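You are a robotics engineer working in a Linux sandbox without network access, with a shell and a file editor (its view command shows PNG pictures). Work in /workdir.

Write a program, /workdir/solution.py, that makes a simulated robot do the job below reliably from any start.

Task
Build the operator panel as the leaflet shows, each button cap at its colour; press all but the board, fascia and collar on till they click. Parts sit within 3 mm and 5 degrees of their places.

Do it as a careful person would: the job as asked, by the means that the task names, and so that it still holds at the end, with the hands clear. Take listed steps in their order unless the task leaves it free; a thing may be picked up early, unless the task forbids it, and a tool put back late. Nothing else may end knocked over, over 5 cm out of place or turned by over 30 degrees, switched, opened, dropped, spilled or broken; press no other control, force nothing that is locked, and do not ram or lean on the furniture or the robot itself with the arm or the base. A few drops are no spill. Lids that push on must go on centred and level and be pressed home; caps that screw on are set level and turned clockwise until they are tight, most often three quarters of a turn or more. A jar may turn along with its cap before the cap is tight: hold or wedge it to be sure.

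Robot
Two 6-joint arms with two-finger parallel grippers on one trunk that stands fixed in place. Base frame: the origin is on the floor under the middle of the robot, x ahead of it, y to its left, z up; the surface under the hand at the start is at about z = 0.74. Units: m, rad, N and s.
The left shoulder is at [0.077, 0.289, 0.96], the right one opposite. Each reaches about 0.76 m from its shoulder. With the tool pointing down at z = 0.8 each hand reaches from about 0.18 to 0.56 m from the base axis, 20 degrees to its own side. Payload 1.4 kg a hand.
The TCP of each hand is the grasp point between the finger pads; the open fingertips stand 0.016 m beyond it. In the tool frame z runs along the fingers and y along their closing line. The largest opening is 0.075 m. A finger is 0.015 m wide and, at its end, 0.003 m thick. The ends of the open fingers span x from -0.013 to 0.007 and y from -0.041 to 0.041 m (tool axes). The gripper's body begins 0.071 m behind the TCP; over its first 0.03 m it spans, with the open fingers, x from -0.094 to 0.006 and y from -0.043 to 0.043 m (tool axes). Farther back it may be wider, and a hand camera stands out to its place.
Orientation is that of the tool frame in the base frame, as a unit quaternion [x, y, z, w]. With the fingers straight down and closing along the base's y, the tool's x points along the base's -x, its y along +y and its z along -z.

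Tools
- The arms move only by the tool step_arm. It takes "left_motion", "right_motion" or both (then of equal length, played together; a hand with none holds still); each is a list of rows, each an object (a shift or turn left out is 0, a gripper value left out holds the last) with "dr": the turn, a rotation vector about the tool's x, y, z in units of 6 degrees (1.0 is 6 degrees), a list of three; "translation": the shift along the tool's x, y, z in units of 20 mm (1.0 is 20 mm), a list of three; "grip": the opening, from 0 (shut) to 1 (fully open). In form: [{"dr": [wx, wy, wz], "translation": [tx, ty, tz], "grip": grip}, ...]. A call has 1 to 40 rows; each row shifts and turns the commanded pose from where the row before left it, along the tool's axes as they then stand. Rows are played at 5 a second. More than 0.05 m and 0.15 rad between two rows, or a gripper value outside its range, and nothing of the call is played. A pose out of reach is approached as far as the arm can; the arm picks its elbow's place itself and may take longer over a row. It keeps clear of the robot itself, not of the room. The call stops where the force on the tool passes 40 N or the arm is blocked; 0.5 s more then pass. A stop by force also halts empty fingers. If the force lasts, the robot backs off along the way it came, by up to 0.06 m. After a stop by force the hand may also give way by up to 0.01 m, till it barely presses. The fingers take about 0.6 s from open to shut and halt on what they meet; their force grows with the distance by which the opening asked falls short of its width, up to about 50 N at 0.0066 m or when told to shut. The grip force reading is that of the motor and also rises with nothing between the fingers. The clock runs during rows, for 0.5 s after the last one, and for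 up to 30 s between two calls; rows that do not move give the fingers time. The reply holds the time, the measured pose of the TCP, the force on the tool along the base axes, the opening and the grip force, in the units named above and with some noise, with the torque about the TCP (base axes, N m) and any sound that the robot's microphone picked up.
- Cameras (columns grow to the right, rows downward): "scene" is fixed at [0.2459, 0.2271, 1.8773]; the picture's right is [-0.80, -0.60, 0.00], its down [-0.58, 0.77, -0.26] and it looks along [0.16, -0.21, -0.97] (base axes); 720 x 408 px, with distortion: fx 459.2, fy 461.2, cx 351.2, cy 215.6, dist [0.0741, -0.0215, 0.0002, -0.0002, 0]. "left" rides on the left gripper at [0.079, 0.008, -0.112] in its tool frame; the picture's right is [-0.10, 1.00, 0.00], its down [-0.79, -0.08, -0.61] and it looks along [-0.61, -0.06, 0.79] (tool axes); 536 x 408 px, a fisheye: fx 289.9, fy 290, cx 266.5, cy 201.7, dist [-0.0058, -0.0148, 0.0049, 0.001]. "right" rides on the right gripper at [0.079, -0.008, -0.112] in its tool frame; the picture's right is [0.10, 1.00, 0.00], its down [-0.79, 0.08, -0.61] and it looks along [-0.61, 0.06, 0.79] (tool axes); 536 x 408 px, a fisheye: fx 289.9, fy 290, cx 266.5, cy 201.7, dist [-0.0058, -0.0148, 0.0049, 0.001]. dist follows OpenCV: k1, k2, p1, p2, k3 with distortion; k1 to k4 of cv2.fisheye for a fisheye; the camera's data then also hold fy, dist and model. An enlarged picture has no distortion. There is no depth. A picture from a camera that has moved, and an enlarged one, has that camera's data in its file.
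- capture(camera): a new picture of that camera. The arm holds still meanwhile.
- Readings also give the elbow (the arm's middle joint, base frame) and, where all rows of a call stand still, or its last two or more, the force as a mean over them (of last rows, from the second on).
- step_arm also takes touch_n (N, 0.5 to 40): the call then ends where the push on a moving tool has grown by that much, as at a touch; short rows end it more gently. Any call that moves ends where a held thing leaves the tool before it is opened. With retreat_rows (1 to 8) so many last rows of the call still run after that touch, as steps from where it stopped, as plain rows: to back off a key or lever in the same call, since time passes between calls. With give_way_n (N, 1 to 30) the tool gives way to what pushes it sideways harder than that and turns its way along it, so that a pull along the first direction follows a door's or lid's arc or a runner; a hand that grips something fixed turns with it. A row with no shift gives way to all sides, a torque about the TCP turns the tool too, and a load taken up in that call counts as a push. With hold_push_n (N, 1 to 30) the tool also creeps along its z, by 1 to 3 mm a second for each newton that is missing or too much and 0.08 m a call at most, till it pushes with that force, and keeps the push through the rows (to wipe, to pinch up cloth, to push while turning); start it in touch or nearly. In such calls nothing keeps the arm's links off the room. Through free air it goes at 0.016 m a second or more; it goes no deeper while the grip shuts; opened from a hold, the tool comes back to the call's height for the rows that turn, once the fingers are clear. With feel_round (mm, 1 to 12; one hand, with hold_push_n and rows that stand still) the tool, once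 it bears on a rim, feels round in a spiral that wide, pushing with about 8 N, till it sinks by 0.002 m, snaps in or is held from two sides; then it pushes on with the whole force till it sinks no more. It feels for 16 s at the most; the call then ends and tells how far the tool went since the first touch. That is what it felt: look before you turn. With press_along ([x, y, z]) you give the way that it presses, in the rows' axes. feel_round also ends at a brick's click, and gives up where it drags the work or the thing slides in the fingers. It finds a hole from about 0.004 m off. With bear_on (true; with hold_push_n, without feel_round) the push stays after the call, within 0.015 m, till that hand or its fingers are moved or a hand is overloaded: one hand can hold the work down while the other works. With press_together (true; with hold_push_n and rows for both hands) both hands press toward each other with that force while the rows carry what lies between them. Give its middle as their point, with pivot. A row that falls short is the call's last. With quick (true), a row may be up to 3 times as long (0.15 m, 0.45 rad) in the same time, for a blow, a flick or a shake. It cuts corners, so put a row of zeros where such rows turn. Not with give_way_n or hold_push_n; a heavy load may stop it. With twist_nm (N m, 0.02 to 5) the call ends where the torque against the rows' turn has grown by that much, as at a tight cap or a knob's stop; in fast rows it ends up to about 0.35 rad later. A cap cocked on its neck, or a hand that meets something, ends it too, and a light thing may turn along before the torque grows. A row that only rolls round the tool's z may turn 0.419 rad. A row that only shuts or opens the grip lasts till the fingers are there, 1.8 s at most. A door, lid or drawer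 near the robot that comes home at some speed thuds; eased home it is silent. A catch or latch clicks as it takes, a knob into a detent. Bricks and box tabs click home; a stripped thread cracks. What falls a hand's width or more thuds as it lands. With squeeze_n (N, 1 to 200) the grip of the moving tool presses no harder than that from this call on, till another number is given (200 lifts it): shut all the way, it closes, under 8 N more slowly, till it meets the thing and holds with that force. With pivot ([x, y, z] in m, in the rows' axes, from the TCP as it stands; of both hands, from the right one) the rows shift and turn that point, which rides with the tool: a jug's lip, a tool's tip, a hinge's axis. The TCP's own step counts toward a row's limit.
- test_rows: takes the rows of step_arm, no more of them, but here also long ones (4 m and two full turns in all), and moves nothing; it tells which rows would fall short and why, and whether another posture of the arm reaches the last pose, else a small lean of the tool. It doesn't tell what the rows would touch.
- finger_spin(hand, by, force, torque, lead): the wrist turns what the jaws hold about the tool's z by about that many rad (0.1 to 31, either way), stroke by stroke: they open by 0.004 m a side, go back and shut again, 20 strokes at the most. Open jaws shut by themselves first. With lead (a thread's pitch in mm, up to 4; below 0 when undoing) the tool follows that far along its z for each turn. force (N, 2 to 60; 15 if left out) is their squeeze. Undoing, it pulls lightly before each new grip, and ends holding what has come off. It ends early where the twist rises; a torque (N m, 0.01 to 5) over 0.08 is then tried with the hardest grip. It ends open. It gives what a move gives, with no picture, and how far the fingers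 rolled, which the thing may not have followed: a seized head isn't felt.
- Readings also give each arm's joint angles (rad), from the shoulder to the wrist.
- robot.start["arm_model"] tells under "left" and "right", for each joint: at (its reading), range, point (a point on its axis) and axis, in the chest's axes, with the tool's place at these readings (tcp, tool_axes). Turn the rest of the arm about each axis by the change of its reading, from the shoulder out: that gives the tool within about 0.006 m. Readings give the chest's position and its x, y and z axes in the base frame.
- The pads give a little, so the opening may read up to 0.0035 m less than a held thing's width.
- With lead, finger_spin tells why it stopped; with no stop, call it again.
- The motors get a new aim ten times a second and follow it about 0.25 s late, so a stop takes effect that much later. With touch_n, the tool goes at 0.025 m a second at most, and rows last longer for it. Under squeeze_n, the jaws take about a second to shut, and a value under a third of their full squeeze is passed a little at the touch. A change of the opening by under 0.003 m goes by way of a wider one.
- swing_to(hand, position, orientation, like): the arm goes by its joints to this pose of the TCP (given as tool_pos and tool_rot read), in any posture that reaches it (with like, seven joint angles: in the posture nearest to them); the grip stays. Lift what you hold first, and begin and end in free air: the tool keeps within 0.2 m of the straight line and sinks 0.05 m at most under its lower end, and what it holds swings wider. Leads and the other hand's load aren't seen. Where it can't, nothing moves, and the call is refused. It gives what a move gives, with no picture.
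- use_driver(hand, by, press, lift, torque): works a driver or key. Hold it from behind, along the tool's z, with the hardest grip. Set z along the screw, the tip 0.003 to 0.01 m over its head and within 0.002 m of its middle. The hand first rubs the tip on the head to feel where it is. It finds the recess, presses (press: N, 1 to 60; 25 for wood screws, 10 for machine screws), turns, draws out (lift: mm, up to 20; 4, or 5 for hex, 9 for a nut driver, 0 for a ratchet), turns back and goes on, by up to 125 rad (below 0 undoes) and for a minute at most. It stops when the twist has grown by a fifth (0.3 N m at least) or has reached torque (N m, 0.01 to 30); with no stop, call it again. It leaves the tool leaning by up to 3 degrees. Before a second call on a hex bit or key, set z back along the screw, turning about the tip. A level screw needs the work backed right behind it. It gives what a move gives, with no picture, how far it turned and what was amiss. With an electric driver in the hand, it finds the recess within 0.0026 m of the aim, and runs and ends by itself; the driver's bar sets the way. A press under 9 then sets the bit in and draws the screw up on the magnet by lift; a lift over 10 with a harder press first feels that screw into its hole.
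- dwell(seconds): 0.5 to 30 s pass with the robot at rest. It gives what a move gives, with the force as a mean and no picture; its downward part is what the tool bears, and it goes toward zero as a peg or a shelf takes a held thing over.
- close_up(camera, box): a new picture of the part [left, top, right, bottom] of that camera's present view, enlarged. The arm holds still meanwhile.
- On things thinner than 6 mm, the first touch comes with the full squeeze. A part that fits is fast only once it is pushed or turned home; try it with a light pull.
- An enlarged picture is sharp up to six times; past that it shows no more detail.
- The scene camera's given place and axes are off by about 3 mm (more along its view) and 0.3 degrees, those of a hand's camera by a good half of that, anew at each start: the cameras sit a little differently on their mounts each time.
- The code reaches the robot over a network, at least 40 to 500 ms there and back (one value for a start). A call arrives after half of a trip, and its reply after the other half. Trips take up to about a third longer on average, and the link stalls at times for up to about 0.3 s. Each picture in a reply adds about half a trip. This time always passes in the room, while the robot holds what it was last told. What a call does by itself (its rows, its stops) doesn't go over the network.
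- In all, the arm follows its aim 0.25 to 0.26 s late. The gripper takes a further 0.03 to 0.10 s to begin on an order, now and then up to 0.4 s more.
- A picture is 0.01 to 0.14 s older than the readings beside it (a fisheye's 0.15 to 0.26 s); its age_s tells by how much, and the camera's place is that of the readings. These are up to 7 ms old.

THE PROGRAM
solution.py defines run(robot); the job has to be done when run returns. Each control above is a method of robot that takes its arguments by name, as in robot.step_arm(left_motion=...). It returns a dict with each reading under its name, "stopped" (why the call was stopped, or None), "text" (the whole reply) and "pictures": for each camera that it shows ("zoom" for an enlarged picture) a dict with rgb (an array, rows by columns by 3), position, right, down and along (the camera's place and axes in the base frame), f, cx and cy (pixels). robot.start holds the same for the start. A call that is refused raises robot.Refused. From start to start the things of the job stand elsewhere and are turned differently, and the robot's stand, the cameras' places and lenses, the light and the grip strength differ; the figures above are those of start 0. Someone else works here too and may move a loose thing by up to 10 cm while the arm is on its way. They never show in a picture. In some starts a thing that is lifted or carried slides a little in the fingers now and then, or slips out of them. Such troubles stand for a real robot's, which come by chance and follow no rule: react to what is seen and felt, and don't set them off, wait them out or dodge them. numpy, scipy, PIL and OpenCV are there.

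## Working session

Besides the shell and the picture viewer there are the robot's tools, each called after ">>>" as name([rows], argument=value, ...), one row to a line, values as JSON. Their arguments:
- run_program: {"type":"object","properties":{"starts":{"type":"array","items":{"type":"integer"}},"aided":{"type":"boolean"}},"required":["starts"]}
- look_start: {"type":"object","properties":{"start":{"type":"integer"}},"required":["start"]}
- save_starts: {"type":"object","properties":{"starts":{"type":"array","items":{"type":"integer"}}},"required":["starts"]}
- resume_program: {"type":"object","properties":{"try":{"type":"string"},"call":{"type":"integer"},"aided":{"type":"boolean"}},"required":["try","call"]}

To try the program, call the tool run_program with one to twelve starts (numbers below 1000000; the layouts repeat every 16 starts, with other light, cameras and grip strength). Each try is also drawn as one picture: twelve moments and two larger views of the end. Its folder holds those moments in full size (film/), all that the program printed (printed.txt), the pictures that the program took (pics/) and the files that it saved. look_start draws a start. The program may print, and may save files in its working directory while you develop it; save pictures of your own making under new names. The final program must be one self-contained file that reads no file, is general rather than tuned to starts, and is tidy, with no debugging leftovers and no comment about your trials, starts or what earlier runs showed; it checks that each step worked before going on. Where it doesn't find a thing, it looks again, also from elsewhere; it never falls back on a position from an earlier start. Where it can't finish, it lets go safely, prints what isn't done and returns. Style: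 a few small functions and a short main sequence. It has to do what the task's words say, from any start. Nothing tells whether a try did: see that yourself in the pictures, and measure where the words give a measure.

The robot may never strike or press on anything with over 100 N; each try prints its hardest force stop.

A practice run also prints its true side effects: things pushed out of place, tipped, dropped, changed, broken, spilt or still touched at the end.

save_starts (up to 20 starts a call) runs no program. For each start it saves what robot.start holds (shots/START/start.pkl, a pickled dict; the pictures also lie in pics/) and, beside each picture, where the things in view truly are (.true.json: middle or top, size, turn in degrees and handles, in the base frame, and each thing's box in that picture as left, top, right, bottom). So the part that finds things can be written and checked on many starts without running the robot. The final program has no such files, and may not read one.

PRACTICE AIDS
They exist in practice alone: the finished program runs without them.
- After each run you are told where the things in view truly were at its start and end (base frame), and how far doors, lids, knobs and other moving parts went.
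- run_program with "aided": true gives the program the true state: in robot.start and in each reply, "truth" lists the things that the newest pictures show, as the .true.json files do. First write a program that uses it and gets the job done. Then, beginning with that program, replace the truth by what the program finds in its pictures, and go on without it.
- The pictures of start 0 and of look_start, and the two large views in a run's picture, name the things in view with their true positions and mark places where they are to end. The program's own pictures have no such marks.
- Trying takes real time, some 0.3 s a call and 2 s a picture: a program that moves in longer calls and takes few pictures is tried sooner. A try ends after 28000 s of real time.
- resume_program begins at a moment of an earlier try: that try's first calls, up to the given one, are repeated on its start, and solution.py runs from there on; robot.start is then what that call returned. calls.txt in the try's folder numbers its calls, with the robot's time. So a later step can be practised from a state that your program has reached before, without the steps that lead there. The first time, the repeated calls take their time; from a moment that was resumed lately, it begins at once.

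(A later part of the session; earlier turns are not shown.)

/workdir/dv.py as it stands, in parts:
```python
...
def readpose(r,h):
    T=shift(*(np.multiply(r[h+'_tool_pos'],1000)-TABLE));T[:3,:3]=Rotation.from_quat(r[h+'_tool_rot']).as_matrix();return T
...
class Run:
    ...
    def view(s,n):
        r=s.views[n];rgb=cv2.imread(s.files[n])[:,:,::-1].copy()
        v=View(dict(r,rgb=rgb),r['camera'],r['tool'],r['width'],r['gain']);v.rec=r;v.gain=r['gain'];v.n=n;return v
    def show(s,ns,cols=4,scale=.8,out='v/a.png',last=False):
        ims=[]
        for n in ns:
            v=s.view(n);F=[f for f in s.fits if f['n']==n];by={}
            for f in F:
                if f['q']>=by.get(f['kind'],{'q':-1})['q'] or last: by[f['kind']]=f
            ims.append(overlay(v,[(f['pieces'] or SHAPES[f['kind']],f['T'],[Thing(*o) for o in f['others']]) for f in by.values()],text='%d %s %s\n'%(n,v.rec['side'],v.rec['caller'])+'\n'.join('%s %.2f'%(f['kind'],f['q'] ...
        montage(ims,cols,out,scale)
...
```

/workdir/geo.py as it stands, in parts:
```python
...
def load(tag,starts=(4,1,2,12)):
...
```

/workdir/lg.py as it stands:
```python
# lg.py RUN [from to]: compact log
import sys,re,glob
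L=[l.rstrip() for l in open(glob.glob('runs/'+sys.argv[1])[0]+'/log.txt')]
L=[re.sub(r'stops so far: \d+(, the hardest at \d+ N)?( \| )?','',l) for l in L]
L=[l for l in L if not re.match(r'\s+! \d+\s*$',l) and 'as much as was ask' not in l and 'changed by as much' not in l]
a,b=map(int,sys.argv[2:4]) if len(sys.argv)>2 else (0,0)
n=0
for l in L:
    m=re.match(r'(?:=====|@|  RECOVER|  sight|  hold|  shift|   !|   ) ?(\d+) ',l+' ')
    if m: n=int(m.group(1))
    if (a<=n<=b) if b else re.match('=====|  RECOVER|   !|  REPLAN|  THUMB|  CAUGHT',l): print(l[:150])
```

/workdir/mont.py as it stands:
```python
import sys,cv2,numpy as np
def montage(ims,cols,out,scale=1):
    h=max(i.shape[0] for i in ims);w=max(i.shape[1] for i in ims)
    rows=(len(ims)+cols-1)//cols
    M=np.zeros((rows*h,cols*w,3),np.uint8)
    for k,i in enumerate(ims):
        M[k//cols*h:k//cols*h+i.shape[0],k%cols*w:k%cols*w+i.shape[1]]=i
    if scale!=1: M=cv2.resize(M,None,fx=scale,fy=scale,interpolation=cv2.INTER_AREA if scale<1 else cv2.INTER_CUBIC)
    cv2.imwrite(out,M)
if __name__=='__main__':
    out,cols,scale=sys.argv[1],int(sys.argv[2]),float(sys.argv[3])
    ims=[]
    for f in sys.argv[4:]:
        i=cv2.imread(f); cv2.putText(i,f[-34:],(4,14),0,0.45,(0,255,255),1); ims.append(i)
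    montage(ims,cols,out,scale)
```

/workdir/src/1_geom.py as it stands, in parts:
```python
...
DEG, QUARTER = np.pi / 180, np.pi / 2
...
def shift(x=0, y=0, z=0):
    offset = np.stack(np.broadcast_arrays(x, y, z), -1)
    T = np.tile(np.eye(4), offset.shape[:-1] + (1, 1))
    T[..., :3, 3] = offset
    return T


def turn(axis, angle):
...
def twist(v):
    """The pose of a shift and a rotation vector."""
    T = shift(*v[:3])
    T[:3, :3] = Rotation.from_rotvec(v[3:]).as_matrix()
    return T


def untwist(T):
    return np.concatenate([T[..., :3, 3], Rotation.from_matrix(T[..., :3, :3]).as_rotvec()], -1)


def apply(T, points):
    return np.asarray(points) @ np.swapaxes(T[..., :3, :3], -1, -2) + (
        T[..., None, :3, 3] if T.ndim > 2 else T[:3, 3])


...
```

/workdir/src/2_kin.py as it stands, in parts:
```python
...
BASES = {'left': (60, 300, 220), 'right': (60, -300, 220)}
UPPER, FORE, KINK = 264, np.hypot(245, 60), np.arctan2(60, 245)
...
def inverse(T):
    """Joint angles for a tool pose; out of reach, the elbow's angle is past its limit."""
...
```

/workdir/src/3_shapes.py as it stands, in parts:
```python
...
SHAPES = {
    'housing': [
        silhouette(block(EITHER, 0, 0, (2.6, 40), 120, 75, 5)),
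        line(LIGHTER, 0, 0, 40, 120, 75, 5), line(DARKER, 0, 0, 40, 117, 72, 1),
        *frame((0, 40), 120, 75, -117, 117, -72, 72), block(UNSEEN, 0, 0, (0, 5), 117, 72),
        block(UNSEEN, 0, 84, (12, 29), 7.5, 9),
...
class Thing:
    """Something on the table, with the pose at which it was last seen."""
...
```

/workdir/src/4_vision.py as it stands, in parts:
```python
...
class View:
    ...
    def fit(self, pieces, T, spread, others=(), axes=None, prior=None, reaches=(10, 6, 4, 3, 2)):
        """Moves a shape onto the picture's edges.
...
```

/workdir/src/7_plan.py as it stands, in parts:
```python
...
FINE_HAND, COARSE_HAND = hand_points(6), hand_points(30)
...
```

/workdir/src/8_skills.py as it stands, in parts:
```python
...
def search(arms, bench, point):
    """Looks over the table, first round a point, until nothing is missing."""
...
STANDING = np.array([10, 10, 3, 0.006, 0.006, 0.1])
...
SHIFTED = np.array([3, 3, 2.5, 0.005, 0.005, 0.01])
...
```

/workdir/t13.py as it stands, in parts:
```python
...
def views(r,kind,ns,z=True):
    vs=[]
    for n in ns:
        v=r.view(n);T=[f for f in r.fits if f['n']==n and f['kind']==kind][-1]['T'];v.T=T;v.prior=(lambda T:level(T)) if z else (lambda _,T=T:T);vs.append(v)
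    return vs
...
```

```bash
cd /workdir && cat > t43.py <<'E'
from dv import *
S=pickle.load(open('v/probes.pkl','rb'));pts,sp=FINE_HAND
good=np.vstack([apply(P[min(k,len(P))-1],pts[:-30]+sp[:-30]*w) for w,P,k in S if min(k,len(P))>0])
print('least x of finger/palm points in poses that were allowed; rows z, columns y')
ys=np.arange(-200,561,40);print('    ',' '.join('%4d'%y for y in ys))
for z in range(0,280,20): print('%4d'%z,' '.join('%4.0f'%good[(abs(good[:,1]-y)<20)&(abs(good[:,2]-z-10)<10),0].min(initial=999) for y in ys))
for run,n,side in (('014_start1',274,'left'),('028_start40',446,'right'),('028_start40',457,'right')):
    D=pickle.load(open(f'runs/{run}/rec.pkl','rb'));c=[c for c in D['calls'] if c[0]==n][0];p=[c for c in D['calls'] if c[0]==n-1][0];T=readpose(p[3],side)
    for r in c[2][side+'_motion']:
        T=T@twist(np.r_[np.multiply(r.get('translation',[0,0,0]),20),np.multiply(r.get('dr',[0,0,0]),6*DEG)]);print(T[:3,3].round().astype(int),end='')
    print('\n ->',readpose(c[3],side)[:3,3])
E
python t43.py
```

```text
least x of finger/palm points in poses that were allowed; rows z, columns y
     -200 -160 -120  -80  -40    0   40   80  120  160  200  240  280  320  360  400  440  480  520  560
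   0  177  142  149  154  156  150  147  142  152  149  155  149  152  173  147  127  127  102   67   10
  20  190  158  156  145  147  153  137  135  138  156  155  154  155  155  152  152   98  -35  -33  -30
  40  158  123  166  140  149  139  150  144  146  142  139  160  160  157  154  134   81  -16  -16  -15
  60  187  161  148  144  134  135  144  145  136  141  138  158  160  163  160  125   50  -25  -25  -24
  80  163  146  152  129  141  137  145  141  144  153  149  153  161  162  143  152   68   20   59   67
 100  182  155  137  112  136  115   39   33  142  133  133  144  155  102   88   86  -29  -29  -28   53
 120  171  133   68   56   67   73   26   22   29   79   83   87  146   85   65   45  -34  -33  -33   36
 140  145  103   91   57   64   13   40   19   20   67   82   81   80   82   62   42   32   60  -13    5
 160  162   98   83   91   34  -15  -21   33   80   75   75   79   78   92   47   45   -2   51  -14    3
 180  193   81  -27  -21   34  -28  -32  -32   65   78   49   69  101   94   42   44   33   -4  -16   27
 200  173   81  -29  -24    1   40  -28  -24   -8   -1    5   45  104   87   77   42   20  -15  -26   65
 220  108   55  -20  -18   -6   40  -15  -17  -16   -8    3   60   82   89   77   45   22   19   12   68
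 240  100   53   59   55   13   10  -16  -12   12   30   26   57   89   94   81   -1   36    1    2   22
 260   98   62  147   71   10    7    9    3   16   19   13   56  100   58   76   77   30   49   30   13Traceback (most recent call last):
  File "/workdir/t43.py", line 8, in <module>
    D=pickle.load(open(f'runs/{run}/rec.pkl','rb'));c=[c for c in D['calls'] if c[0]==n][0];p=[c for c in D['calls'] if c[0]==n-1][0];T=readpose(p[3],side)
                                                                                                                                        ~~~~~~~~^^^^^^^^^^^
  File "/workdir/dv.py", line 7, in readpose
    T=shift(*(np.multiply(r[h+'_tool_pos'],1000)-TABLE));T[:3,:3]=Rotation.from_quat(r[h+'_tool_rot']).as_matrix();return T
                          ~^^^^^^^^^^^^^^^
KeyError: 'left_tool_pos'
```

```bash
cd /workdir && cat > t43.py <<'E'
from dv import *
pts,sp=FINE_HAND
for run,n,side in (('028_start40',446,'right'),('028_start40',457,'right')):
    D=pickle.load(open(f'runs/{run}/rec.pkl','rb'));c=[c for c in D['calls'] if c[0]==n][0];T=readpose(c[3],side)
    X=apply(T,pts+sp*21);x,y,z=X.T;beam=np.maximum(x-156,z-110);foot=np.hypot(x-60,y+300)-np.interp(z-220,(-90,0),(40,62))
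    print(T.round(2),beam.min(),pts[beam.argmin()],X[beam.argmin()],foot.min());q=inverse(inv(shift(*BASES[side]))@T);print(q)
    a,b,c_,d,e,f=q;F=shift(*BASES[side])@turn('z',a)@shift(20)@turn('y',b);E=F@shift(z=UPPER)@turn('y',c_-np.pi/2);W=E@shift(245,0,60);print('shoulder',F[:3,3],'elbow',E[:3,3],'wrist',W[:3,3],'cam',apply(T,[88,0,-120]))
S=pickle.load(open('v/probes.pkl','rb'))
for w,P,k in S:
    if 0<k<len(P):
        q=inverse(inv(shift(*BASES['left']))@P[k]);X=apply(P[k],pts+sp*w);x,y,z=X.T;beam=np.maximum(np.maximum(x-156,z-110),y-425)
        if beam.min()>5: print(w,P[k][:3,3].round(),q,beam.min().round())
E
python t43.py
```

```text
[[   0.49   -0.83   -0.27  210.8 ]
 [  -0.71   -0.56    0.42 -101.4 ]
 [  -0.5    -0.01   -0.87  104.5 ]
 [   0.      0.      0.      1.  ]] 26.662096030430348 [-32.8    8.38 -13.4 ] [182.66 -94.22 132.23] 115.26367726438332
[0.74 0.   2.4  0.65 0.51 1.4 ]
shoulder [  74.7  -286.44  220.  ] elbow [  74.82 -286.33  484.  ] wrist [ 229.25 -143.97  344.32] cam [ 286.92 -214.14  164.83]
[[  0.5   -0.82  -0.28 208.  ]
 [ -0.7   -0.57   0.42 -96.4 ]
 [ -0.5   -0.01  -0.86  52.7 ]
 [  0.     0.     0.     1.  ]] 7.5711412765028285 [-64.59  16.1  -34.4 ] [163.57 -80.57 114.66] 116.7961312394722
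[0.76 0.17 2.49 0.39 0.52 1.4 ]
shoulder [  74.46 -286.18  220.  ] elbow [ 106.12 -255.93  480.34] wrist [ 227.56 -139.9   292.16] cam [ 285.85 -208.48  112.03]
74.89999999999999 [225. -83.  50.] [-1.11  0.58  1.88  0.33 -0.3  -0.68] 6.0
74.89999999999999 [170. 300. 160.] [-0.02 -0.75  2.59  1.1   0.2   0.77] 33.0
74.89999999999999 [190. 311. 160.] [-0.57 -0.75  2.67  1.15  0.73  1.46] 34.0
74.89999999999999 [165. 468. 100.] [ 0.96 -0.49  2.81  0.29  0.11  0.19] 26.0
74.89999999999999 [210. -43. 100.] [-1.15  0.37  1.96  0.47 -0.07 -0.19] 5.0
74.89999999999999 [215. -59. 100.] [-1.1   0.24  2.28 -0.06 -0.22 -0.27] 6.0
74.89999999999999 [140. 395. 160.] [ 0.6  -0.58  2.54  1.17 -0.06 -1.39] 34.0
74.89999999999999 [220. -31. 100.] [-1.22  0.59  1.63  0.93  0.01 -0.86] 7.0
74.89999999999999 [180. 173. 100.] [-0.7  -0.03  2.45  0.74 -0.01  0.4 ] 5.0
74.89999999999999 [190. 461. 100.] [ 1.23 -0.21  2.65  0.55 -0.66 -1.32] 7.0
74.89999999999999 [245. -47.  50.] [-1.1   0.63  1.75  0.61 -0.16 -0.85] 6.0
74.89999999999999 [145. 407. 160.] [ 0.45 -0.72  2.63  1.07  0.6   1.29] 33.0
74.89999999999999 [215. 344.  50.] [ 0.28 -0.19  2.82  0.26 -0.13 -0.48] 10.0
74.89999999999999 [180. 336. 160.] [ 0.31 -0.63  2.56  1.02  0.11  0.51] 33.0
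74.89999999999999 [205.  67. 100.] [-1.09 -0.12  2.59  0.14  0.23  0.37] 6.0
74.89999999999999 [210. -16. 100.] [-1.14  0.18  2.26  0.19  0.03  0.06] 6.0
23.400000000000002 [185.  28. 100.] [-1.12  0.07  2.35  0.32 -0.09 -0.21] 5.0
23.400000000000002 [185. 435. 100.] [ 1.2  -0.33  2.73  0.58 -0.65 -1.3 ] 7.0
23.400000000000002 [195.  25. 100.] [-1.17  0.28  2.07  0.75 -0.14 -1.25] 7.0
23.400000000000002 [175. 439. 100.] [ 0.9  -0.16  2.55  0.62  0.02  0.14] 12.0
23.400000000000002 [155. 227. 160.] [-1.01 -0.74  2.61  1.15  0.49  1.32] 33.0
23.400000000000002 [240. 285. 100.] [ 0.08 -0.73  2.94  0.33 -0.28 -0.38] 9.0
23.400000000000002 [215. 350. 160.] [ 0.32 -0.46  2.48  0.9   0.08  0.35] 45.0
23.400000000000002 [175. -23. 100.] [-1.27  0.34  1.98  0.7   0.33  1.22] 7.0
23.400000000000002 [230. 224. 100.] [-0.42 -0.27  2.63  0.52  0.05  0.18] 40.0
23.400000000000002 [155. 459. 100.] [ 0.61  0.21  2.34  0.87  0.28 -0.77] 9.0
23.400000000000002 [185.  -6. 100.] [-1.07  0.29  2.08  0.64 -0.46 -1.28] 5.0
23.400000000000002 [185.  86. 100.] [-1.33  0.04  2.42  0.64  0.69  1.51] 5.0
23.400000000000002 [145. 491.  50.] [ 1.15  0.03  2.63  0.25 -0.07 -0.27] 10.0
23.400000000000002 [155. 244. 160.] [-0.62 -0.72  2.58  1.16  0.3   1.18] 33.0
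23.400000000000002 [185. 413. 100.] [ 0.85 -0.22  2.59  0.7   0.1   0.95] 6.0
23.400000000000002 [140. 473. 100.] [ 0.77 -0.07  2.54  0.73  0.16 -1.28] 9.0
23.400000000000002 [140. 396. 160.] [ 0.34 -0.72  2.63  1.16  0.64  1.45] 34.0
23.400000000000002 [170. 324. 160.] [ 0.48 -0.76  2.61  1.16 -0.42 -1.24] 33.0
```

```bash
cd /workdir && cat > t44.py <<'E'
from dv import *
S=pickle.load(open('v/probes.pkl','rb'))
def clr(X):
    x,y,z=np.moveaxis(X-BASES['left'],-1,0);foot=np.hypot(x,y)-np.interp(z,(-90,0),(40,62))
    return np.minimum(np.max([x-96,z+110,y-127],0),foot).min(-1)
for name,(pts,sp) in (('fine',FINE_HAND),('coarse',COARSE_HAND)):
    print(name,len(pts));bad=[];ok=[]
    for w,P,k in S:
        if len(P)==0 or P[0,2,3]>60: continue
        c=clr(apply(P,pts+sp*w))
        if 0<k<len(P): bad.append(c[k]);ok.append(c[k-1])
    print(' first refused',np.percentile(bad,[0,10,25,50,75,90,97,100]));print(' last allowed',np.percentile(ok,[0,10,25,50,75,90,97,100]))
pts,sp=FINE_HAND
for w,P,k in S:
    if 0<k<len(P) and P[0,2,3]<60:
        X=apply(P[k-1],pts+sp*w);c=clr(X[:,None]);
        if c.min()<-9: print(round(c.min()),pts[c.argmin()].round().astype(int).tolist(),end='; ')
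E
python t44.py
```

```text
fine 1090
 first refused [-37.89 -18.01 -12.38  -6.67  -1.35   1.28   4.16  10.09]
 last allowed [-32.89 -13.75  -8.43  -2.49   2.67   5.6    7.    13.7 ]
coarse 73
 first refused [-37.89 -17.51 -11.91  -4.33   2.53   6.29   8.95  10.09]
 last allowed [-32.89 -13.01  -7.78  -1.02   5.5   10.93  13.57  15.09]
-19 [106, -26, -132]; -9 [6, -2, 16]; -21 [106, -26, -132]; -12 [110, -26, -122]; -19 [110, 4, -122]; -15 [108, -26, -111]; -15 [-114, -58, -100]; -14 [106, -26, -132]; -11 [110, -26, -122]; -21 [106, 26, -132]; -20 [16, -58, -100]; -33 [-114, -58, -100]; -13 [16, -58, -100]; -11 [106, -26, -132]; -20 [-114, -58, -100]; -15 [-114, -52, -56]; -15 [16, -58, -100]; -15 [16, -58, -100]; -13 [16, -58, -100]; -21 [16, -58, -100]; -18 [106, -26, -132]; -11 [16, -58, -100]; -11 [16, -52, -56]; -12 [106, -26, -132]; -17 [106, -26, -132]; -10 [106, -26, -132]; -10 [-114, -52, -56]; -11 [6, 0, 16]; -16 [16, -58, -100]; -11 [16, -52, -56]; -12 [102, -26, -103]; -11 [102, -26, -103]; -9 [102, -26, -103]; -22 [-114, -58, -100]; -11 [16, -52, -56]; -12 [-114, -52, -56]; -12 [16, -52, -56]; -9 [16, -52, -56]; -9 [16, -52, -56]; 
```

```bash
cd /workdir && for s in 106 107 108; do python lg.py 030_start$s | grep -B1 -A1 "not where" ; done; python lg.py 030_start108 550 612; python lg.py 030_start107 369 409;  python lg.py 030_start110 287 326
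```

```text
===== 197 relay l p10 w22 [349. 156.] -> [437. 185.] FINAL
  RECOVER 201 the relay is not where it was
===== 205 relay l p15 w22 [350. 162.] -> [437. 185.] FINAL
--
===== 300 fascia l p45 w70 [ 536. -180.] -> [457. 137.] FINAL
  RECOVER 305 the fascia is not where it was
===== 309 fascia l p45 w70 [ 538. -181.] -> [457. 137.] FINAL
===== 208 relay r p25 w22 [354. 149.] -> [494.  46.] FINAL
  RECOVER 212 the relay is not where it was
===== 217 relay l p10 w22 [297. 107.] -> [494.  46.] FINAL
===== 463 orange cap l p15 w18 [ 333. -201.] -> [438. 120.] FINAL
  RECOVER 467 the orange cap is not where it was
===== 472 green cap r p15 w18 [ 415. -182.] -> [439.  64.] FINAL
@550
===== 550 blue cap r p30 w18 [ 567. -356.] -> [436. 176.] FINAL
  sight 554 q0.92 st0.66 -2.1 -1.7 0.3 0.0
    558 lower x4  : 2.4 -1.1 1.7 Fz 0.3
  sight 560 q0.98 st0.57 0.0 0.8 -0.5 -0.0
    563 lower x3  : -0.8 0.0 0.0 Fz 0.9
  picked w16.7 -2.5 -0.1 -0.3
  hold 568 q1.00 -0.5 -0.1 0.6 -0.0 -0.1 0.0
  shift 568 q0.95 joint 0.67 -0.2 3.3 1.7 refine -0.1 -0.0 0.1
    572 lower x3  : -0.7 -1.2 7.0 -0.3 0.3 0.1 Fz 1.2
    575 lower x3  : 1.3 1.6 7.2 0.5 -0.2 0.1 Fz 3.0
    576 press x1 4.0 : 0.8 1.1 6.6 0.4 -0.1 -0.1 Fz 0.8
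  CAUGHT 576
  hold 580 q1.00 -0.3 0.1 0.4 -0.1 -0.3 0.1
  shift 580 q0.93 joint 0.72 -0.2 2.0 1.8 refine -0.1 0.0 0.2
    584 lower x3  : -1.8 -1.3 7.8 -0.0 0.1 0.0 Fz 0.3
    588 lower x4  : -0.5 0.9 6.6 0.4 -0.4 0.0 Fz 2.0
    589 press x1 4.0 : 0.2 -0.3 6.1 0.2 -0.5 -0.1 Fz 0.6
  CAUGHT 589
  hold 594 q1.00 -0.2 -0.0 0.3 0.1 0.1 -0.0
  shift 594 q0.95 joint 0.70 -0.1 0.2 0.9 refine 0.1 0.4 0.1
    595 lower x0  : -5.3 -6.4 10.1 -1.5 1.0 -0.1 Fz -0.7
    598 lower x3  : -1.3 0.6 7.1 0.4 -0.1 0.0 Fz 0.3
    599 press x1 4.0 : -0.9 1.4 6.7 0.5 -0.3 0.0 Fz 0.5
  CAUGHT 599
  hold 603 q1.00 0.1 -0.0 -0.1 -0.0 -0.1 0.0
  shift 603 q0.95 joint 0.70 1.5 -0.6 1.6 refine -0.1 0.1 0.2
    608 lower x4  : -1.4 -2.0 7.7 -0.2 -0.0 0.0 Fz -0.2
    609 lower x1  : -0.8 -2.6 0.6 -0.0 -0.0 -0.1 Fz -0.8
    610 press x1 13.0 : -1.8 -3.0 1.9 0.1 0.1 -0.3 Fz -0.6
    611 press x1 18.0 : -1.1 -3.4 -2.1 -0.1 0.2 -0.1 Fz -1.1 SNAP
@369
===== 369 rivet r p10 w14 [347. 104.] -> [ 454. -114.] FINAL
  sight 373 q0.99 st0.85 3.6 -1.4 0.0 0.0
    378 lower x5  : -0.6 -0.3 -3.5 Fz -0.6
  sight 380 q0.92 st0.79 0.3 -0.2 -0.7 -0.0
    383 lower x3  : -0.5 -1.3 -2.8 Fz 0.2
  picked w12.5 2.0 2.7 0.6
  hold 388 q0.89 -0.2 0.1 -0.4 -0.0 0.4 -0.0
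  shift 388 q0.84 joint 0.61 0.5 0.4 0.6 refine 0.0 0.3 -0.0
    391 lower x2  : 1.4 0.5 17.3 0.2 -0.3 -0.1 Fz -0.2
    393 lower x2  : -0.1 -0.0 9.3 0.2 -0.1 0.2 Fz 0.6
    394 press x1 6.0 : -1.1 1.3 -0.9 0.2 -0.0 0.4 Fz 1.0
    395 press x1 11.0 : -0.1 -0.7 -0.4 0.4 -0.0 0.1 Fz 1.3
    396 press x1 16.0 : -0.5 0.9 -0.2 -0.0 0.2 0.4 Fz 2.5
  THUMB
  shift 401 q0.93 joint 0.53 0.3 0.7 -0.1 refine 0.7 0.5 0.0
  inspect 401 q0.98 0.2 -0.3 0.6 -0.3 -0.1 -0.4
    409 lower x8  : 0.7 -0.3 1.9 Fz 3.7
  shift 287 q0.97 joint 0.78 -0.5 0.2 -0.2 refine -0.7 -0.0 -0.1
  inspect 287 q0.89 0.1 0.4 -0.2 -0.5 -0.0 -0.1
@287
===== 287 rivet l p10 w14 [547. 349.] -> [539.  76.] FINAL
  sight 290 q0.93 st0.85 0.8 0.0 0.1 0.0
    294 lower x4  : -1.0 0.6 -0.4 Fz 0.0
  sight 296 q0.96 st0.81 0.9 -0.0 -0.5 -0.0
    300 lower x4  : -3.2 -0.4 -4.4 Fz -0.5
  picked w12.4 3.8 3.6 0.4
  hold 305 q1.00 0.1 -0.0 -0.1 -0.3 0.1 0.1
  shift 305 q1.00 joint 0.96 0.0 0.0 0.0 refine -0.1 0.4 0.0
    308 lower x2  : -1.9 0.5 15.0 -0.0 0.4 -0.1 Fz 1.3
    311 lower x3  : 2.6 -2.1 5.1 -0.1 -0.5 0.1 Fz 0.3
    312 press x1 6.0 : 3.9 -1.7 0.7 -0.1 -0.6 0.1 Fz -0.1
    313 press x1 11.0 : 3.3 -2.7 0.5 -0.0 -0.7 0.1 Fz 1.1
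    314 press x1 16.0 : 4.4 -1.4 1.2 -0.3 -0.7 0.2 Fz 1.0
  THUMB
  shift 319 q0.00 joint 0.96 3.4 -1.2 2.3 refine 0.0 0.0 -0.0
  inspect 319 q0.98 -0.0 0.1 0.1 -0.2 -0.1 -0.0
    325 lower x6  : -0.6 1.0 0.4 Fz 2.4
    326 press x1 6.0 : 0.3 -1.2 -0.2 Fz 2.5 SNAP
```

```bash
cd /workdir && python - <<'E'
from dv import *
r=Run('030_start106');ns=[n for n,v in r.views.items() if 197<n<=201 or 300<n<=305];print(ns,[(f['n'],round(f['q'],2)) for f in r.fits if f['n'] in ns]);r.show(ns,cols=4,scale=.8)
E
```

```text
[200, 201, 304, 305] [(200, np.float64(0.47)), (201, np.float64(0.45)), (304, np.float64(0.59)), (305, np.float64(0.63))]
```

View /workdir/v/a.png

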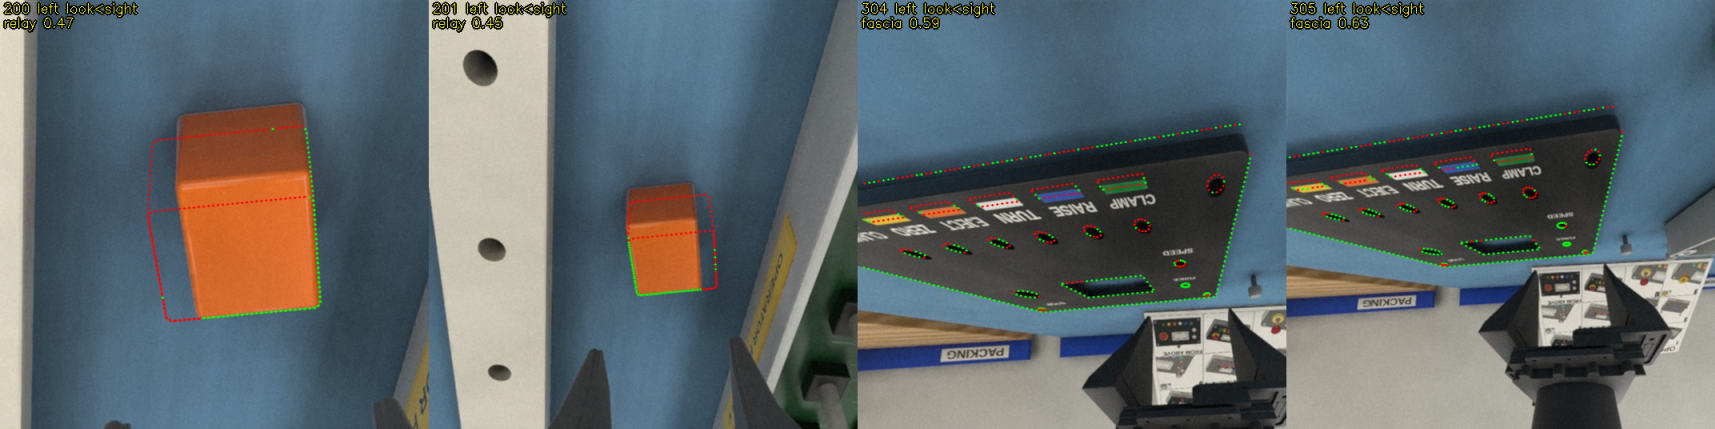

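```bash
cd /workdir && cat > t45.py <<'E'
from dv import *
for name in ('030_start106','028_start50','028_start39','030_start108','030_start110'):
    r=Run(name)
    for f in r.fits:
        if f['caller']!='sight' or f['kind'] not in('fascia','screen') or f['q']>.85: continue
        v=r.view(f['n']);others=[Thing(*o) for o in f['others']];pieces=SHAPES[f['kind']];prior=f['k']['prior'];axes=f['k']['axes'];out=[]
        way=prior[:3,3]-v.eye;way/=norm(way)
        for ks in ([0],[0,-6,6],[0,-4,4,-8,8]):
            g=v.search(pieces,shift(*np.outer(way,ks))@prior,8,others);T,q,_=v.fit(pieces,g,STANDING,others,axes=axes,prior=prior)
            out.append('q%.2f %s'%(q,(untwist(inv(prior)@T)*[1,1,1,57,57,57]).round(1)[:3]))
        print(name[-3:],f['n'],f['kind'],*out)
E
python t45.py
```

```text
106 174 screen q0.72 [ 0.8 -0.2 -2.3] q0.72 [ 0.8 -0.2 -2.3] q0.72 [ 0.8 -0.2 -2.3]
106 304 fascia q0.59 [1.5 1.5 1.1] q0.89 [1.6 3.4 0.8] q0.89 [1.6 3.4 0.8]
106 305 fascia q0.62 [1.6 1.4 1.2] q0.90 [1.6 3.5 0.8] q0.90 [1.6 3.5 0.8]
106 320 fascia q0.79 [-0.3  1.2  0.2] q0.79 [-0.3  1.2  0.2] q0.79 [-0.3  1.2  0.2]
t50 370 fascia q0.68 [ 3.1 -1.6  0.3] q0.68 [ 3.1 -1.6  0.3] q0.69 [ 3.3 -2.   0.2]
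t50 373 fascia q0.65 [ 0.5  1.  -0.1] q0.65 [ 0.5  1.  -0.1] q0.58 [-0.   2.6 -0.1]
t50 379 fascia q0.61 [ 0.  -0.8 -0.2] q0.61 [ 0.  -0.8 -0.2] q0.62 [-0.3 -2.  -0.3]
t50 400 fascia q0.84 [ 3.4 -1.8 -0.9] q0.84 [ 3.4 -1.8 -0.9] q0.84 [ 3.4 -1.8 -0.9]
t50 407 fascia q0.85 [ 1.3  1.9 -0.1] q0.85 [ 1.3  1.9 -0.1] q0.85 [ 1.3  1.9 -0.1]
t50 423 fascia q0.84 [ 2.1 -1.9 -0.9] q0.84 [ 2.1 -1.9 -0.9] q0.84 [ 2.1 -1.9 -0.9]
t50 428 fascia q0.85 [1.4 1.4 0.3] q0.85 [1.4 1.4 0.3] q0.85 [1.4 1.4 0.3]
t50 444 fascia q0.84 [ 2.2 -2.  -0.9] q0.84 [ 2.2 -2.  -0.9] q0.84 [ 2.2 -2.  -0.9]
t50 449 fascia q0.85 [1.  1.2 0.4] q0.85 [1.  1.2 0.4] q0.85 [1.  1.2 0.4]
t39 283 screen q0.65 [ 0.9  6.7 -0.2] q0.56 [-2.8  6.6 -2.6] q0.84 [-0.9  6.6 -0.1]
t39 294 screen q0.89 [-0.2  1.  -0.1] q0.89 [-0.2  1.  -0.1] q0.89 [-0.2  1.  -0.1]
t39 518 fascia q0.62 [-1.4  1.9  0.2] q0.91 [-0.9  3.8 -0.2] q0.91 [-0.9  3.8 -0.2]
108 180 screen q0.81 [ 0.3 -0.8 -1.2] q0.81 [ 0.3 -0.8 -1.2] q0.81 [ 0.3 -0.8 -1.2]
108 269 fascia q0.82 [0.1 0.6 0.2] q0.82 [0.1 0.6 0.2] q0.82 [0.1 0.6 0.2]
110 174 screen q0.76 [0.  1.3 1. ] q0.76 [0.  1.3 1. ] q0.76 [0.  1.3 1. ]
110 181 screen q0.84 [-0.   0.5  0. ] q0.84 [-0.   0.5  0. ] q0.84 [-0.   0.5  0. ]
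110 264 fascia q0.80 [-0.1  1.2  0.8] q0.80 [-0.1  1.2  0.8] q0.80 [-0.1  1.2  0.8]
```

```bash
cd /workdir && cat > t46.py <<'E'
from dv import *
n=0
for name in ('030_start107','028_start50','030_start108'):
    r=Run(name)
    for f in r.fits:
        if f['caller']!='find_shift' or 'prior' not in f['k']: continue
        v=r.view(f['n']);others=[Thing(*o) for o in f['others']];pieces=f['pieces'];prior=f['k']['prior'];axes=f['k']['axes'];out=[]
        way=axes[:3,3]-v.eye;way/=norm(way);n+=1
        for ks in ([0],[0,-4,4]):
            g=v.search(pieces,shift(*np.outer(way,ks))@prior,8,others);T,q,_=v.fit(pieces,g,SHIFTED,others,axes=axes,prior=prior)
            out.append((q,apply(T@inv(prior),axes[:3,3])-axes[:3,3]))
        if norm(out[0][1]-out[1][1])>.6 or out[0][0]<.58: print(name[-3:],f['n'],*['q%.2f %s'%o for o in out])
print(n)
E
time python t46.py
```

```text
107 401 q0.53 [-0.36  0.24 -0.17] q0.53 [-0.36  0.24 -0.17]
t50 215 q0.62 [ 2.54 -1.99  0.59] q0.67 [ 2.49 -2.63  0.63]
108 335 q0.82 [ 0.69 -1.04  1.08] q0.87 [ 2.04 -0.98 -0.89]
73
real	0m32.786s
user	0m32.665s
sys	0m0.327s
```

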